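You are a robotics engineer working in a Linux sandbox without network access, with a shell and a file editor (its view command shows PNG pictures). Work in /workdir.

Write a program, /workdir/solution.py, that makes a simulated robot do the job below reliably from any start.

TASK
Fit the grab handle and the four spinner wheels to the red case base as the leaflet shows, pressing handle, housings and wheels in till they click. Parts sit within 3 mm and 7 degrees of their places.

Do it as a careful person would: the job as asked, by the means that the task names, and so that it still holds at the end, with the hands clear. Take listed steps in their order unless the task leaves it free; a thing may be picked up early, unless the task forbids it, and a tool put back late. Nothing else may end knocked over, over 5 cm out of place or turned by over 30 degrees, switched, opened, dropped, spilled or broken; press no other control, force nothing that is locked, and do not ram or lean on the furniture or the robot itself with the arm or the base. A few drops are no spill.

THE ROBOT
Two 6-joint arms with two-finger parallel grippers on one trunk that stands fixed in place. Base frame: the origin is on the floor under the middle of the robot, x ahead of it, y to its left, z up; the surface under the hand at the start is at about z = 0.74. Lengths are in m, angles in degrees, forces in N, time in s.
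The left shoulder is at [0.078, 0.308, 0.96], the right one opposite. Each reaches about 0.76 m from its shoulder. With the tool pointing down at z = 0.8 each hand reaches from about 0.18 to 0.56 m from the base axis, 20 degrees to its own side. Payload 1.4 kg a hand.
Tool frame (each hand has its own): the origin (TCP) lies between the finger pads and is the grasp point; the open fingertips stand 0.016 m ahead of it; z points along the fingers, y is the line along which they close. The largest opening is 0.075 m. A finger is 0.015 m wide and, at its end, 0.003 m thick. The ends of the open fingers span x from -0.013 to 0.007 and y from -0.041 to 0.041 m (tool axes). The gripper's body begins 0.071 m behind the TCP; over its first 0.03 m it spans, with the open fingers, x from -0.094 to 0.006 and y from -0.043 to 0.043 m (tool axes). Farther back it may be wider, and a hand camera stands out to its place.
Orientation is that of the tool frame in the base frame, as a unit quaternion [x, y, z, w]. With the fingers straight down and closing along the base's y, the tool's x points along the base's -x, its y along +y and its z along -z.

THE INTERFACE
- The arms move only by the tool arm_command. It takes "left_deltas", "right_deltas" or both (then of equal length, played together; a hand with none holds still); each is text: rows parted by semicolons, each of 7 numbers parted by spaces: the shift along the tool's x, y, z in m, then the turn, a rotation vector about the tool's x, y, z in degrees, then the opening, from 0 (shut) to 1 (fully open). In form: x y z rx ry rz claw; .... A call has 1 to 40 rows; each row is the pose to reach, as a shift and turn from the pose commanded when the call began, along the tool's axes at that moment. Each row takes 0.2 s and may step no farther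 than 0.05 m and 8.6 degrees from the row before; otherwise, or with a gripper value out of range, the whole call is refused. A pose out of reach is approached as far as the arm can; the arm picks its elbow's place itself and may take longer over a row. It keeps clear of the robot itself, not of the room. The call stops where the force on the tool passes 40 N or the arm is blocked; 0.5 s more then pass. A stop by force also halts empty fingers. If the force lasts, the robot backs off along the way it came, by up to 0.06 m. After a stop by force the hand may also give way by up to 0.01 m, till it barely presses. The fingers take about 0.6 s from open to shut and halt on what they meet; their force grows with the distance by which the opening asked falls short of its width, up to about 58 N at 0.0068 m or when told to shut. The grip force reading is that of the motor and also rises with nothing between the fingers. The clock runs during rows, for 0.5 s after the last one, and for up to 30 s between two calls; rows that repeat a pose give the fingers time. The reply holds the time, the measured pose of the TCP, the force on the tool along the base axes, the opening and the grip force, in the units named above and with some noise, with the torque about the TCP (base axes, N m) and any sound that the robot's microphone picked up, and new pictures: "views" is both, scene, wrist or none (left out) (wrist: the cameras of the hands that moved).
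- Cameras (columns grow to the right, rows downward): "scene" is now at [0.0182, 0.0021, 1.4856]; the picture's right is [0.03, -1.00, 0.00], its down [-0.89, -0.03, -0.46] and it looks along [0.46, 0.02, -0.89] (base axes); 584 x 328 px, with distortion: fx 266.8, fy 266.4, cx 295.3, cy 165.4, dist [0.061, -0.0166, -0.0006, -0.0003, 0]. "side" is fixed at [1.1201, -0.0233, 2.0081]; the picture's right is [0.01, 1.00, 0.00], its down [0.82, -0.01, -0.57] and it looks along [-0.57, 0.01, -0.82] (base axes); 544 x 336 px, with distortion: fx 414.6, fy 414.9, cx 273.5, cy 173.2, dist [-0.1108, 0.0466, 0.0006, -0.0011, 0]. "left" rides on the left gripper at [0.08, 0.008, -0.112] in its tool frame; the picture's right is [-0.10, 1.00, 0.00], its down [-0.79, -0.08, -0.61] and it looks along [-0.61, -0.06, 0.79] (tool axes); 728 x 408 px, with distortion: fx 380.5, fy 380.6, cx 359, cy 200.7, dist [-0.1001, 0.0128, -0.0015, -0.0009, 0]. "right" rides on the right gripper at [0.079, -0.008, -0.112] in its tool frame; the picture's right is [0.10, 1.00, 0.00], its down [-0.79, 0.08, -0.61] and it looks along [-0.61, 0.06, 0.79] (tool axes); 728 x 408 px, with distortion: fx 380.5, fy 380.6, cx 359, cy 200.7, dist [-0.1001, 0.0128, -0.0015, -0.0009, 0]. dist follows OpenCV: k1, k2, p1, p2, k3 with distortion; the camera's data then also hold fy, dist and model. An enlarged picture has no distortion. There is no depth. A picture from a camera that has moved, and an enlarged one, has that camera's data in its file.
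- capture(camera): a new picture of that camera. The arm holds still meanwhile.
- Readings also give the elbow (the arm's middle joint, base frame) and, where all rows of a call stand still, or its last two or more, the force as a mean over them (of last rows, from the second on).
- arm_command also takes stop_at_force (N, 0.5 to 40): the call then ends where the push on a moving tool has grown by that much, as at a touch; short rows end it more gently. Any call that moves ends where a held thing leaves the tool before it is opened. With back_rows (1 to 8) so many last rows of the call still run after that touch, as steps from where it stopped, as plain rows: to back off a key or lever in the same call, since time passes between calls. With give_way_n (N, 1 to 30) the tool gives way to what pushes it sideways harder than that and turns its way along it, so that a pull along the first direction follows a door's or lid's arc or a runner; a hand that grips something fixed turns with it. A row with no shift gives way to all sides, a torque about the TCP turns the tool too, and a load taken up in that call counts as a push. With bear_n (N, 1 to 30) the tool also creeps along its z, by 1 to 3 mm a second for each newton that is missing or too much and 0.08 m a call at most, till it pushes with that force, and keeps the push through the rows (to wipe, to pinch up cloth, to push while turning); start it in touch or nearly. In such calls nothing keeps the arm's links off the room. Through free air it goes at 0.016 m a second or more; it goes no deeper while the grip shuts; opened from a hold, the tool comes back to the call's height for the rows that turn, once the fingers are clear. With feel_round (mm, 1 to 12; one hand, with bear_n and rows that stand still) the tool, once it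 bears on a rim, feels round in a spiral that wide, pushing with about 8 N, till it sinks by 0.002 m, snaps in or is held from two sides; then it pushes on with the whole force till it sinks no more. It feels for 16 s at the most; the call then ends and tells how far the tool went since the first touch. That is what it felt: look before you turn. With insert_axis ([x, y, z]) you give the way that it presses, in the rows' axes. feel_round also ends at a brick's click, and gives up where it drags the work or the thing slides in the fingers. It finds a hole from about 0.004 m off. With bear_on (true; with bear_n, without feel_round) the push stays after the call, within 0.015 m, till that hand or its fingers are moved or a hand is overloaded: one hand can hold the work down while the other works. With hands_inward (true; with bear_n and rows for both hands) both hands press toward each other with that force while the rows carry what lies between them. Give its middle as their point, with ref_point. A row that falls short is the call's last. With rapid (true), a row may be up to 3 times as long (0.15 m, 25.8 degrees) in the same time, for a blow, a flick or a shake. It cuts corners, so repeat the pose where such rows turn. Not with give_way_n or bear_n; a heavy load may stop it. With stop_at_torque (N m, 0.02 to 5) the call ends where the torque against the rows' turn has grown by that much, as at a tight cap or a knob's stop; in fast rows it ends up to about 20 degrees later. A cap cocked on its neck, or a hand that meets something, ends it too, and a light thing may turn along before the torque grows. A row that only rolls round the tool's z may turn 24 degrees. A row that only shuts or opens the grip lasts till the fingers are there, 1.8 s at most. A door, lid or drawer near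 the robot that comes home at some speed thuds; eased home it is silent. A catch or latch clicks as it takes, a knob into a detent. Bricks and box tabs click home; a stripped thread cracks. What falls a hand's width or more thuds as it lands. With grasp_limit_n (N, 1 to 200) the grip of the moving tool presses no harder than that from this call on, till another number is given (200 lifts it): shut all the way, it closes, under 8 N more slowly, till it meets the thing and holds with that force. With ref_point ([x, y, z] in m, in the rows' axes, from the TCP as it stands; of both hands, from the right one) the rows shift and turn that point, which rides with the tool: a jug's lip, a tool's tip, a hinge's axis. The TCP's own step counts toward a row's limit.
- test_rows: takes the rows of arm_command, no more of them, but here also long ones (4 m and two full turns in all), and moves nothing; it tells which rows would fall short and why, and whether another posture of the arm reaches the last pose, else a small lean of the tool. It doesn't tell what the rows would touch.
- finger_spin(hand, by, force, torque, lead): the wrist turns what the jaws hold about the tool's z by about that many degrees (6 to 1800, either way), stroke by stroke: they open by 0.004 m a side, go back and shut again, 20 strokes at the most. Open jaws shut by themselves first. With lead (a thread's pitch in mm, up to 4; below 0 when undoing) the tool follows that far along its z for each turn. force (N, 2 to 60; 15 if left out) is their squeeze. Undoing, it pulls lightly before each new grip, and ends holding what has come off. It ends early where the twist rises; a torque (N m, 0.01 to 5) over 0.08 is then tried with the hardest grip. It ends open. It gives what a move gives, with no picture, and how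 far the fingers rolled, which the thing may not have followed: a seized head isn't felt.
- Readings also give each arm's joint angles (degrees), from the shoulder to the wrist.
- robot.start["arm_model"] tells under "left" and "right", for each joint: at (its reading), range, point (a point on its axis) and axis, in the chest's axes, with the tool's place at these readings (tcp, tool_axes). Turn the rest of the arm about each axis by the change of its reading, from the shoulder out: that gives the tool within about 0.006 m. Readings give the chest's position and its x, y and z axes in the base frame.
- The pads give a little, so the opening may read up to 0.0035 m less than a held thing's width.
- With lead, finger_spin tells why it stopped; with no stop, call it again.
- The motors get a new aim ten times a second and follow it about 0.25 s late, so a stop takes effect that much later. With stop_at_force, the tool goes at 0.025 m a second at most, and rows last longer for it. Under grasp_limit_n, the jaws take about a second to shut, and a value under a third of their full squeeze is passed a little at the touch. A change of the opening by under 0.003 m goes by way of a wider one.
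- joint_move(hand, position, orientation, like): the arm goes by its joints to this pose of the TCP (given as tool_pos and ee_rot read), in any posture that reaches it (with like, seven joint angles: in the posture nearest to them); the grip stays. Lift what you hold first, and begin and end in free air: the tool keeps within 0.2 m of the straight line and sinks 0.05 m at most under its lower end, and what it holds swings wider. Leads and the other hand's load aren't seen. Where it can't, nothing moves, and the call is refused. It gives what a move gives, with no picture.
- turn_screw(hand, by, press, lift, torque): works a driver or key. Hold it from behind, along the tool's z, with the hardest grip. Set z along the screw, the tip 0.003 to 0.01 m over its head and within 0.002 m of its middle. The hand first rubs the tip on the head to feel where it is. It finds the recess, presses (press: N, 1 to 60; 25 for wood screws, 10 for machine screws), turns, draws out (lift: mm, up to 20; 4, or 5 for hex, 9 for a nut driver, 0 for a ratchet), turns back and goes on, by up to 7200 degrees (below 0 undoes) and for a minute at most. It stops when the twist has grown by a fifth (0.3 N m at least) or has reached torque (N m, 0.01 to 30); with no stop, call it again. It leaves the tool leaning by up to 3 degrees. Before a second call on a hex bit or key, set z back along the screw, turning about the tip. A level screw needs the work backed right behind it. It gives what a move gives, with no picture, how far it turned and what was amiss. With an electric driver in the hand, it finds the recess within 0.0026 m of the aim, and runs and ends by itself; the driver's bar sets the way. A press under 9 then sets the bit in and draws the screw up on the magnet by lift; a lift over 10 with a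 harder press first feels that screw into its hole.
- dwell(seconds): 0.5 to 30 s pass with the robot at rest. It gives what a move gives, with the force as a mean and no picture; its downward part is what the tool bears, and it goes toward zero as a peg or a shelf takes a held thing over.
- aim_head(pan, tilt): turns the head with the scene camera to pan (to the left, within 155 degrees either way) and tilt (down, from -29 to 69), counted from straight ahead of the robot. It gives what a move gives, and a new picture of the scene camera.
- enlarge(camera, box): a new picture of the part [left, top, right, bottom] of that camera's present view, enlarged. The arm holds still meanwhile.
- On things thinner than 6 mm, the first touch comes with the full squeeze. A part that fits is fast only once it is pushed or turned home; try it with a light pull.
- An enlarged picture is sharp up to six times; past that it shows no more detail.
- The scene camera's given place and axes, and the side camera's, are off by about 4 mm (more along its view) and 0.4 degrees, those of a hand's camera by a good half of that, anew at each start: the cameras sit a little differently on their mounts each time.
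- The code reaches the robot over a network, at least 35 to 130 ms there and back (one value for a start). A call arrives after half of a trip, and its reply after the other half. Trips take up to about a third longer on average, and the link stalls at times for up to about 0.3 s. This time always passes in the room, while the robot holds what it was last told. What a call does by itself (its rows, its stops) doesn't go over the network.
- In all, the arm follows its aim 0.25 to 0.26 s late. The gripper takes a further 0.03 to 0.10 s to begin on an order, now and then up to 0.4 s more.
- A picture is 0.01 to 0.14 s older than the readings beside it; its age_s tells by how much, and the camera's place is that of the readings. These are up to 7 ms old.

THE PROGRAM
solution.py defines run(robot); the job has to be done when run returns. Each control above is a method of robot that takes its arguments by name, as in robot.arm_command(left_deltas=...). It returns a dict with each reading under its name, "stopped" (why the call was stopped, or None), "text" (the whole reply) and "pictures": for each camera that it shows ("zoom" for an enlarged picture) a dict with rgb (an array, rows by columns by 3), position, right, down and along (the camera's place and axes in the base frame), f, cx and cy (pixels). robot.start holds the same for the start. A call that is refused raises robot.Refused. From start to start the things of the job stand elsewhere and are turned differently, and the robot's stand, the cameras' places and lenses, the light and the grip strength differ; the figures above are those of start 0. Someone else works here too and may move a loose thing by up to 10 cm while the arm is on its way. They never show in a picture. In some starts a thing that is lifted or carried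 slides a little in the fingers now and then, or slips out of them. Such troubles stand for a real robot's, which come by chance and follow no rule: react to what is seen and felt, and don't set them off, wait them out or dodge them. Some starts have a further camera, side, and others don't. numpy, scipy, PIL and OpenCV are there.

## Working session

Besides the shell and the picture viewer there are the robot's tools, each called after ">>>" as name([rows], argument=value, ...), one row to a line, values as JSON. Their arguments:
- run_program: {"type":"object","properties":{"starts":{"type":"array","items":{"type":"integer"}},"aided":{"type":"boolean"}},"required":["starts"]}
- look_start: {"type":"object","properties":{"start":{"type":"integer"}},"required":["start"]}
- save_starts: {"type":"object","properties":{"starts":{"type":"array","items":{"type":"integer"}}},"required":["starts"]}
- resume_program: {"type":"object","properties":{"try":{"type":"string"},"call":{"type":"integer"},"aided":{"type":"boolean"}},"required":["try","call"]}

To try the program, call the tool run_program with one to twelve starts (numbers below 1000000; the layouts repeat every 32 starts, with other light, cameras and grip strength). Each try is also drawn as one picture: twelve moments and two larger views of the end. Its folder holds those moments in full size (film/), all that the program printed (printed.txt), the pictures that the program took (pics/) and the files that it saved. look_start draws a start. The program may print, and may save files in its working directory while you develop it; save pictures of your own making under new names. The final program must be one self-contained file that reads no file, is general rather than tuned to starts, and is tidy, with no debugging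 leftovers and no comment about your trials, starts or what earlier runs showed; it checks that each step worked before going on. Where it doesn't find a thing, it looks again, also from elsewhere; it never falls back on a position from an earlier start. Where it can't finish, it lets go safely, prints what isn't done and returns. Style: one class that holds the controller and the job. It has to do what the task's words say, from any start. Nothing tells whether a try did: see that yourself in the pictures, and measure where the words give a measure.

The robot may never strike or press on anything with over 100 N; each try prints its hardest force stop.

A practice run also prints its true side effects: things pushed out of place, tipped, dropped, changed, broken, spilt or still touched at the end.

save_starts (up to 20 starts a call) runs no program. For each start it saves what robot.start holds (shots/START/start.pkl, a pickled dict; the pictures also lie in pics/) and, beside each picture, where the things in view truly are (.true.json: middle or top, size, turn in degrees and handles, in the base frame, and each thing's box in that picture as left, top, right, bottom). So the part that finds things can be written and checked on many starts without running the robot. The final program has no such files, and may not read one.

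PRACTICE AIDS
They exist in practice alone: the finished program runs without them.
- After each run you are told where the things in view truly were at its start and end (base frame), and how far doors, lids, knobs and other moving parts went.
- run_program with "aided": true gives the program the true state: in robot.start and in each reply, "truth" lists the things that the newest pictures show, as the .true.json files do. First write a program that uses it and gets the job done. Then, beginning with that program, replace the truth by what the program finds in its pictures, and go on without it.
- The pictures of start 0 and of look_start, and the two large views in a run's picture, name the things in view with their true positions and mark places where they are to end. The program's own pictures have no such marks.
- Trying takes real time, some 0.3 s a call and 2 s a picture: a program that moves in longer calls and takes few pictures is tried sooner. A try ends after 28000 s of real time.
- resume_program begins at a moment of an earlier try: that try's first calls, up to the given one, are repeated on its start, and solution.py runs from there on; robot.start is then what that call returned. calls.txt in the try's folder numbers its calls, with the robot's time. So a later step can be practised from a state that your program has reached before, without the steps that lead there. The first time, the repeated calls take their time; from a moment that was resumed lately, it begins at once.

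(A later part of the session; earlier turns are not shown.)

```bash
cd /workdir && cat src/e_finding.py; cat dev/ed.py; cat dev/resume.sh; cat dev/resume.py 2>/dev/null
```

```text
# ---------------------------------------------------------------- finding things in a picture

SURVEY_FOCUS = 850.0
SURE = 0.36
MOUNTING_PLATE = loft([oblong(z, 300, 850, 0, 5) for z in (820, 880)], DARK)
PLATE_CORNER = MOUNTING_PLATE.hulls[0].max(axis=0)


def tiles_of(picture, field):
    """Boxes to enlarge that cover a field of view (left, top, right, bottom, over the focal length)."""
    size, centre = np.array(np.shape(picture['rgb'])[1::-1]), np.array([picture['cx'], picture['cy']])
    span = size * picture['f'] / SURVEY_FOCUS
    low, high = np.maximum(centre + picture['f'] * field[:2], 0), np.minimum(centre + picture['f'] * field[2:], size) - span
    return [np.rint([u, v, u + span[0], v + span[1]]).astype(int).tolist()
            for u, v in product(np.linspace(low[0], high[0], 3), (low[1], high[1]))]


def joined(tiles, field):
    """One picture of a field of view from pictures of its parts."""
    f = SURVEY_FOCUS
    centre, size = -f * field[:2], np.int32(f * (field[2:] - field[:2]))
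    total, weight = np.zeros((size[1], size[0], 3), np.float32), np.zeros((size[1], size[0]), np.float32)
    for tile in tiles:
        rgb, k = np.float32(tile['rgb']), f / tile['f']
        M = np.c_[k * np.eye(2), centre - k * np.array([tile['cx'], tile['cy']])]
        fade = cv2.distanceTransform(np.pad(np.ones(np.subtract(rgb.shape[:2], 2), np.uint8), 1), cv2.DIST_L1, 3)
        rgb, fade = cv2.warpAffine(rgb, M, size), cv2.warpAffine(fade, M, size)
        both = (fade > 1) & (weight > 1)
        gain = np.median(total[both, 1] / weight[both] / (rgb[both, 1] + 1e-3)) if both.any() else 1.0
        total += gain * rgb * fade[..., None]
        weight += fade
    rgb = np.uint8(np.clip(total / np.maximum(weight, 1e-3)[..., None] + 0.5, 0, 255))
    return {**tiles[0], 'rgb': rgb, 'f': f, 'fy': f, 'cx': centre[0], 'cy': centre[1]}


def colour_shares(rgb):
    """How well each pixel matches each colour, judged against the green of the table around it."""
    r, g, b = cv2.split(np.log(cv2.GaussianBlur(rgb.astype(np.float32), (0, 0), 0.7) + 8))
    redness, blueness = r - g, b - g
    lit = g > np.percentile(g[::4, ::4], 90) - 0.6
    table = lit & (redness < np.percentile(redness[lit][::7], 8) + 0.05)
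    redness -= np.median(redness[table][::7])
    blueness -= np.median(blueness[table][::7])
    usual = np.median(g[table][::7])
    near = cv2.GaussianBlur(cv2.resize(np.float32(np.dstack([table * (g - usual), table])), None, fx=0.1, fy=0.1,
                                       interpolation=cv2.INTER_AREA), (0, 0), 4)
    light = g - usual - cv2.resize(near[..., 0] / (near[..., 1] + 0.02), g.shape[::-1])
    warm, yellow = ramp(redness, 0.35, 0.55), ramp(blueness, -0.05, -0.25)
    dark = ramp(light, -0.55, -0.8) * (1 - warm)
    grey = ramp(redness, 0.04, 0.085) * (1 - warm - dark)
    cream = grey * ramp(blueness, 0.03, -0.02)
    steel = grey - cream + 0.7 * dark * ramp(light, -1.4, -1.1) * ramp(redness, 0.04, 0.1)
    return cv2.merge([dark, steel, warm * (1 - yellow), warm * yellow, cream, 1 - warm - dark - grey, np.ones_like(g)])


def opened(mask, size):
    return cv2.morphologyEx(np.uint8(mask), cv2.MORPH_OPEN, cv2.getStructuringElement(cv2.MORPH_ELLIPSE, (size, size))) > 0


def widened(mask, size):
    return cv2.dilate(np.uint8(mask), np.ones((size, size), np.uint8)) > 0


def pixels_of(view, points):
    return project(view, apply(inv(view.pose), points))


def ground(view, pixels, z):
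    """Where the sight through pixels meets a level."""
    ray = sight(view, pixels) @ view.pose[:3, :3].T
    return view.pose[:3, 3] + ray * (z - view.pose[2, 3]) / np.minimum(ray[..., 2:], -0.05)


def filled(outlines, size, corner=(0, 0)):
    """A mask of the convex hulls of some sets of pixels."""
    mask = np.zeros(size[::-1], np.uint8)
    for pixels in outlines:
        cv2.fillConvexPoly(mask, cv2.convexHull(np.int32(np.rint(np.clip(pixels - corner, -9e3, 9e3) * 16))), 1, shift=4)
    return mask > 0


def silhouette(view, shape, T=np.eye(4)):
    return filled([project(view, apply(inv(view.pose) @ T, hull)) for hull in shape.hulls], view.size)


def blobs(mask, least):
    """The pixels of each patch of at least that area, the largest first."""
    _, labels, stats, _ = cv2.connectedComponentsWithStats(np.uint8(mask))
    for k in np.argsort(-stats[1:, 4]) + 1:
        x, y, w, h, area = stats[k]
        if area >= least:
            yield np.argwhere(labels[y:y + h, x:x + w] == k)[:, ::-1] + (x, y)


def prepare_search(view, foreground):
    """Adds what a search needs to a view: its colours, the table's extent, and what hides things from it.

    In view.taken are the pixels that can't be a thing yet to be found, in view.veiled those that may hide one.
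    """
    view.colours = colour_shares(view.rgb)
    view.shown = view.colours[..., GREEN] > 0.5
    patches = [p for p in blobs(opened(view.shown, 7), 3000) if abs(ground(view, p.mean(axis=0), TABLE_Z)[1]) < 0.65]
    view.table = filled([np.vstack(patches)[::3]] if patches else [], view.size)
    view.taken = widened(foreground | silhouette(view, MOUNTING_PLATE), 9)
    view.veiled, view.blocks = view.taken.copy(), []
    view.screens = [*view.screens, apply(inv(view.pose), MOUNTING_PLATE.faces)]


def account_for(view, kind, T):
    """Marks a thing as known in a view."""
    mask = widened(silhouette(view, kind.shape, T), 5)
    if kind in STANDS:
        view.taken |= mask & (view.colours[..., CREAM] > 0.5)
    else:
        view.taken |= mask & (view.colours[..., RED] > 0.5) if kind is BASE else mask
        view.veiled |= mask
    if kind is BASE or kind is LEAFLET:
        view.screens = [*view.screens, apply(inv(view.pose) @ T, kind.shape.faces)]
    view.shown |= mask
    view.blocks += [T] * (kind is BASE)


def own_colour(colours, kind):
    return np.minimum(colours[..., kind.colours].sum(axis=-1), 1)


def likely_poses(view, kind, merit, blob, level):
    """The rest poses on a level whose silhouettes gather the most merit about a patch, with their scores.

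    The spare ones are only worth trying if none of the others is sure.
    """
    height = level + apply(kind.rests[0, 0], kind.middle)[2]
    spot = ground(view, blob.mean(axis=0), height)
    rests = shifted(kind.rests.reshape(-1, 4, 4), (*spot[:2], level))
    outlines = [project(view, apply(inv(view.pose) @ rests, hull)) for hull in kind.shape.hulls]
    corners = np.hstack(outlines).reshape(-1, 2)
    low, high = np.int32(corners.min(axis=0) - 4), np.int32(corners.max(axis=0) + 5)
    play = np.int32(np.ptp(blob, axis=0) / 2 + (high - low) / 6)
    k = 1 / np.ceil((high - low).max() / 110)
    shrink = partial(cv2.resize, dsize=None, fx=k, fy=k, interpolation=cv2.INTER_AREA)
    area, found = shrink(cv2.warpAffine(merit, np.c_[np.eye(2), play - low] * 1.0, high - low + 2 * play)), []
    for i, T in enumerate(rests):
        inside = filled([outline[i] for outline in outlines], high - low, low)
        stamp = shrink(np.float32(1.5 * inside - 0.5 * widened(inside, 7)))
        _, score, _, place = cv2.minMaxLoc(cv2.matchTemplate(area, stamp, cv2.TM_CCORR))
        shift = ground(view, blob.mean(axis=0) + np.divide(place, k) - play, height) - spot
        found.append(Record(kind=kind, score=score / k ** 2, pose=shifted(T, shift)))
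    share = max(2, 2.5 * min(len(blob) / inside.sum(), 2.0) ** 2)
    scores = np.reshape([guess.score for guess in found], kind.rests.shape[:2])
    ranks = np.argsort(np.argsort(-scores)).ravel()
    found = sorted((guess for guess, rank in zip(found, ranks) if rank < share + 4), key=lambda guess: -guess.score)
    count = int(len(kind.rests) * share)
    return [Record(**vars(guess), spare=rank >= count) for rank, guess in enumerate(found[:count + 10])]


def resting_spread(kind, T):
    if kind in PARTS:
        return level_spread(T, 3 * MM, 3 * MM, 5 * DEG, 6 * DEG)
    return level_spread(T, 9 * MM, 2 * MM, 0.5 * DEG, 4 * DEG)


def examine(view, kind, T, cover=None):
    """Fits a thing near a pose. Its quality, from 0 to 1, tells how well edges and colour bear it out."""
    found = fit_shape(view, kind.shape, inv(view.pose) @ T, resting_spread(kind, T) if cover is None else cover, view.screens)
    T = view.pose @ found.pose
    inside = silhouette(view, kind.shape, T)
    own, veiled = own_colour(view.colours[inside], kind) * ~view.taken[inside], view.veiled[inside]
    match = own.sum() / max(np.where(veiled, own, 1).sum(), 0.4 * len(own), 1)
    match *= kind is LEAFLET or view.table[inside].sum() > 0.7 * len(own)
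    for base in view.blocks * (kind in PARTS):
        match *= np.mean(np.all(np.abs(apply(inv(base) @ T, kind.points[::20])) < (0.146, 0.091, 0.036), axis=1)) < 0.2
    return Record(kind=kind, pose=T, quality=found.support * ramp(match, 0.2, 0.72),
                  in_sight=np.mean(~veiled) if len(own) else 0.0)


def set_down(view, kind, T, level):
    """The pose that looks the same from a view and touches the level."""
    ray = apply(T, kind.middle) - view.pose[:3, 3]
    return shifted(T, ray * (level - apply(T, np.vstack(kind.shape.hulls))[:, 2].min()) / ray[2])


def search(view, wanted, level_at, least=0.25):
    """Finds things on the table in a view; wanted holds one entry for each, all of much the same colour."""
    wanted, found, region = list(wanted), [], view.table.copy()
    scale = view.K[0, 0] / norm(ground(view, view.size / 2, TABLE_Z) - view.pose[:3, 3])
    while wanted:
        kinds = {kind.name: kind for kind in wanted}.values()
        own = np.max([own_colour(view.colours, kind) for kind in kinds], axis=0) * ~view.taken
        merit, fits = np.float32(own - (1 - own) * np.where(view.veiled, 0.1, 1)), []
        for blob in blobs(opened((own > 0.75) & region, 5), 0.03 * (min(kind.size for kind in kinds) * scale) ** 2):
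            level = level_at(view, blob.mean(axis=0))
            guesses = sorted((guess for kind in kinds for guess in likely_poses(view, kind, merit, blob, level)),
                             key=lambda guess: (guess.spare, -guess.score))
            best, bar = Record(quality=0), 0.75 * max(guess.score for guess in guesses)
            for guess in guesses:
                if guess.score >= bar and not (guess.spare and best.quality > SURE):
                    best = max(best, examine(view, guess.kind, guess.pose), key=lambda fit: fit.quality)
            if best.quality > least:
                best.pose = set_down(view, best.kind, best.pose, level)
                fits.append(best)
            else:
                region[blob[:, 1], blob[:, 0]] = False
        count = len(found)
        for fit in sorted(fits, key=lambda fit: -fit.quality):
            if fit.kind in wanted and view.taken[silhouette(view, fit.kind.shape, fit.pose)].mean() < 0.65:
                wanted.remove(fit.kind)
                found.append(fit)
                account_for(view, fit.kind, fit.pose)
        if len(found) == count:
            break
    return found


def label_vote(view, base):
    """Above 0 where a view shows the label on the base's -y wall or none on its +y wall; below 0 for the reverse."""
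    vote, (x, z) = 0.0, np.array(list(product(range(-110, 111, 4), (17, 20.5, 24)))).T
    for side in (1, -1):
        spots = apply(base, np.c_[x, np.full(len(x), -95 * side), z] * MM)
        facing = unit(view.pose[:3, 3] - spots.mean(axis=0)) @ base[:3, 1] * -side
        pixels = np.rint(pixels_of(view, spots)).astype(int)
        shown = np.all((pixels >= 0) & (pixels < view.size), axis=1) & ~hidden(apply(inv(view.pose), spots), view.screens[0])
        label, wall = (view.rgb[pixels[use, 1], pixels[use, 0], 1] for use in (shown & (np.abs(x) < 50), shown & (np.abs(x) > 62)))
        if facing > 0.15 and min(len(label), len(wall)) > 20:
            contrast = np.percentile(label, 70) / max(np.percentile(wall, 70), 1)
            vote += side * facing * np.mean(shown) * (2 * ramp(contrast, 1.1, 1.6) - 1)
    return vote
"""dev: sub(letter, old, new) edits a source piece"""
import glob
def path(c): return glob.glob('/workdir/src/%s_*.py'%c)[0] if len(c)==1 else c
def sub(c,a,b,n=1):
    f=path(c); s=open(f).read(); assert a in s,(f,a); assert n==0 or s.count(a)==1,(f,a,s.count(a)); open(f,'w').write(s.replace(a,b))
def between(c,a,b,new):
    f=path(c); s=open(f).read(); i=s.index(a); j=s.index(b,i+1) if b else len(s); open(f,'w').write(s[:i]+new+s[j:])
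#!/bin/sh
# resume.sh run_start call [moves] : solution.py goes on from that dumped survey
cat > /workdir/dev/resume.py <<X
import gzip
class Resumed(Logged):
    def prepare(s): pass
def run(robot):
    global MOST_MOVES
    MOST_MOVES=${3:-69}+1
    s=Resumed(robot); d=pickle.load(gzip.open('/workdir/runs/$1/state%04d.pk'%$2)); KN={k.name:k for k in PARTS+STANDS+[BASE,LEAFLET]}
    room=s.room; vars(s).update(d); un=lambda i: Record(**{**i,'kind':KN[i['kind']]})
    s.things=[un(i) for i in d['things']]; s.room=Record(**{**vars(room),**d['room'],'clutter':np.float32(d['room']['clutter'])/100})
    if d['held']: s.held=Record(**{**d['held'],'item':un(d['held']['item'])})
    s.map_room(); s.run()
X
python3 /workdir/dev/build.py debug resume
import gzip
class Resumed(Logged):
    def prepare(s): pass
def run(robot):
    global MOST_MOVES
    MOST_MOVES=1+1
    s=Resumed(robot); d=pickle.load(gzip.open('/workdir/runs/014_start8/state%04d.pk'%74)); KN={k.name:k for k in PARTS+STANDS+[BASE,LEAFLET]}
    room=s.room; vars(s).update(d); un=lambda i: Record(**{**i,'kind':KN[i['kind']]})
    s.things=[un(i) for i in d['things']]; s.room=Record(**{**vars(room),**d['room'],'clutter':np.float32(d['room']['clutter'])/100})
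    if d['held']: s.held=Record(**{**d['held'],'item':un(d['held']['item'])})
    s.map_room(); s.run()
```

```bash
cd /workdir && cp -r src dev/src_024 && awk 'length>120 {n++} END {print n}' src/*.py; awk 'length>120 {print FILENAME":"FNR": "length}' src/*.py | tr '\n' ' ' | sed 's#src/##g; s/_[a-z]*.py//g'
```

```text
45
b:68: 122 b:72: 122 b:76: 128 b:77: 124 b:83: 127 b:121: 125 c:21: 125 c:75: 126 c:79: 124 c:82: 124 c:91: 131 e:13: 124 e:57: 123 e:78: 121 e:164: 126 e:221: 125 e:222: 131 f:5: 123 f:35: 129 f:52: 130 f:109: 124 f:133: 125 f:183: 123 f:184: 123 f:226: 126 g:207: 122 g:219: 123 g:250: 128 g:279: 125 g:341: 121 g:370: 135 g:386: 130 g:401: 126 g:405: 126 g:414: 132 g:477: 122 g:487: 129 g:566: 127 g:602: 136 g:605: 122 g:668: 122 g:722: 135 g:752: 129 g:796: 131 g:806: 125 
```

```bash
cd /workdir && cat > dev/unused.py <<'E'
import ast,glob,re,collections
code='\n\n'.join(open(f).read() for f in sorted(glob.glob('/workdir/src/[a-z]_*.py')))
t=ast.parse(code)
loads=collections.Counter(n.id for n in ast.walk(t) if isinstance(n,ast.Name) and isinstance(n.ctx,ast.Load))
attrs=collections.Counter(n.attr for n in ast.walk(t) if isinstance(n,ast.Attribute) and isinstance(n.ctx,ast.Load))
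for n in ast.walk(t):
    if isinstance(n,ast.FunctionDef):
        if not loads[n.name] and not attrs[n.name]: print('unused def',n.name)
        l={m.id for m in ast.walk(n) if isinstance(m,ast.Name) and isinstance(m.ctx,ast.Load)}
        for m in ast.walk(n):
            if isinstance(m,ast.Name) and isinstance(m.ctx,ast.Store) and m.id not in l and m.id!='_': print('unused local',n.name,m.id)
        for a in n.args.args:
            if a.arg not in l and a.arg!='self': print('unused arg',n.name,a.arg)
    if isinstance(n,ast.Attribute) and isinstance(n.ctx,ast.Store) and not attrs[n.attr]: print('unused attr',n.attr)
    if isinstance(n,ast.Call) and getattr(n.func,'id','')=='Record':
        for k in n.keywords:
            if k.arg and not attrs[k.arg]: print('unused field',k.arg)
for n in t.body:
    if isinstance(n,ast.Assign):
        for m in ast.walk(n):
            if isinstance(m,ast.Name) and isinstance(m.ctx,ast.Store) and not loads[m.id]: print('unused const',m.id)
E
python3 dev/unused.py; grep -n "\.count\b" src/*.py | cut -c1-140
```

```text
unused def __init__
src/c_things.py:61:    kind.count, kind.grips = len(seats), grips_of(kind, holds)
src/g_control.py:69:        change = heard.count('snap') - heard.count('pop')
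src/g_control.py:344:        return kind.count - sum(item.kind is kind and self.fitted(item) for item in self.things)
src/g_control.py:348:        return kind.count - sum(item.kind is kind for item in items)
```

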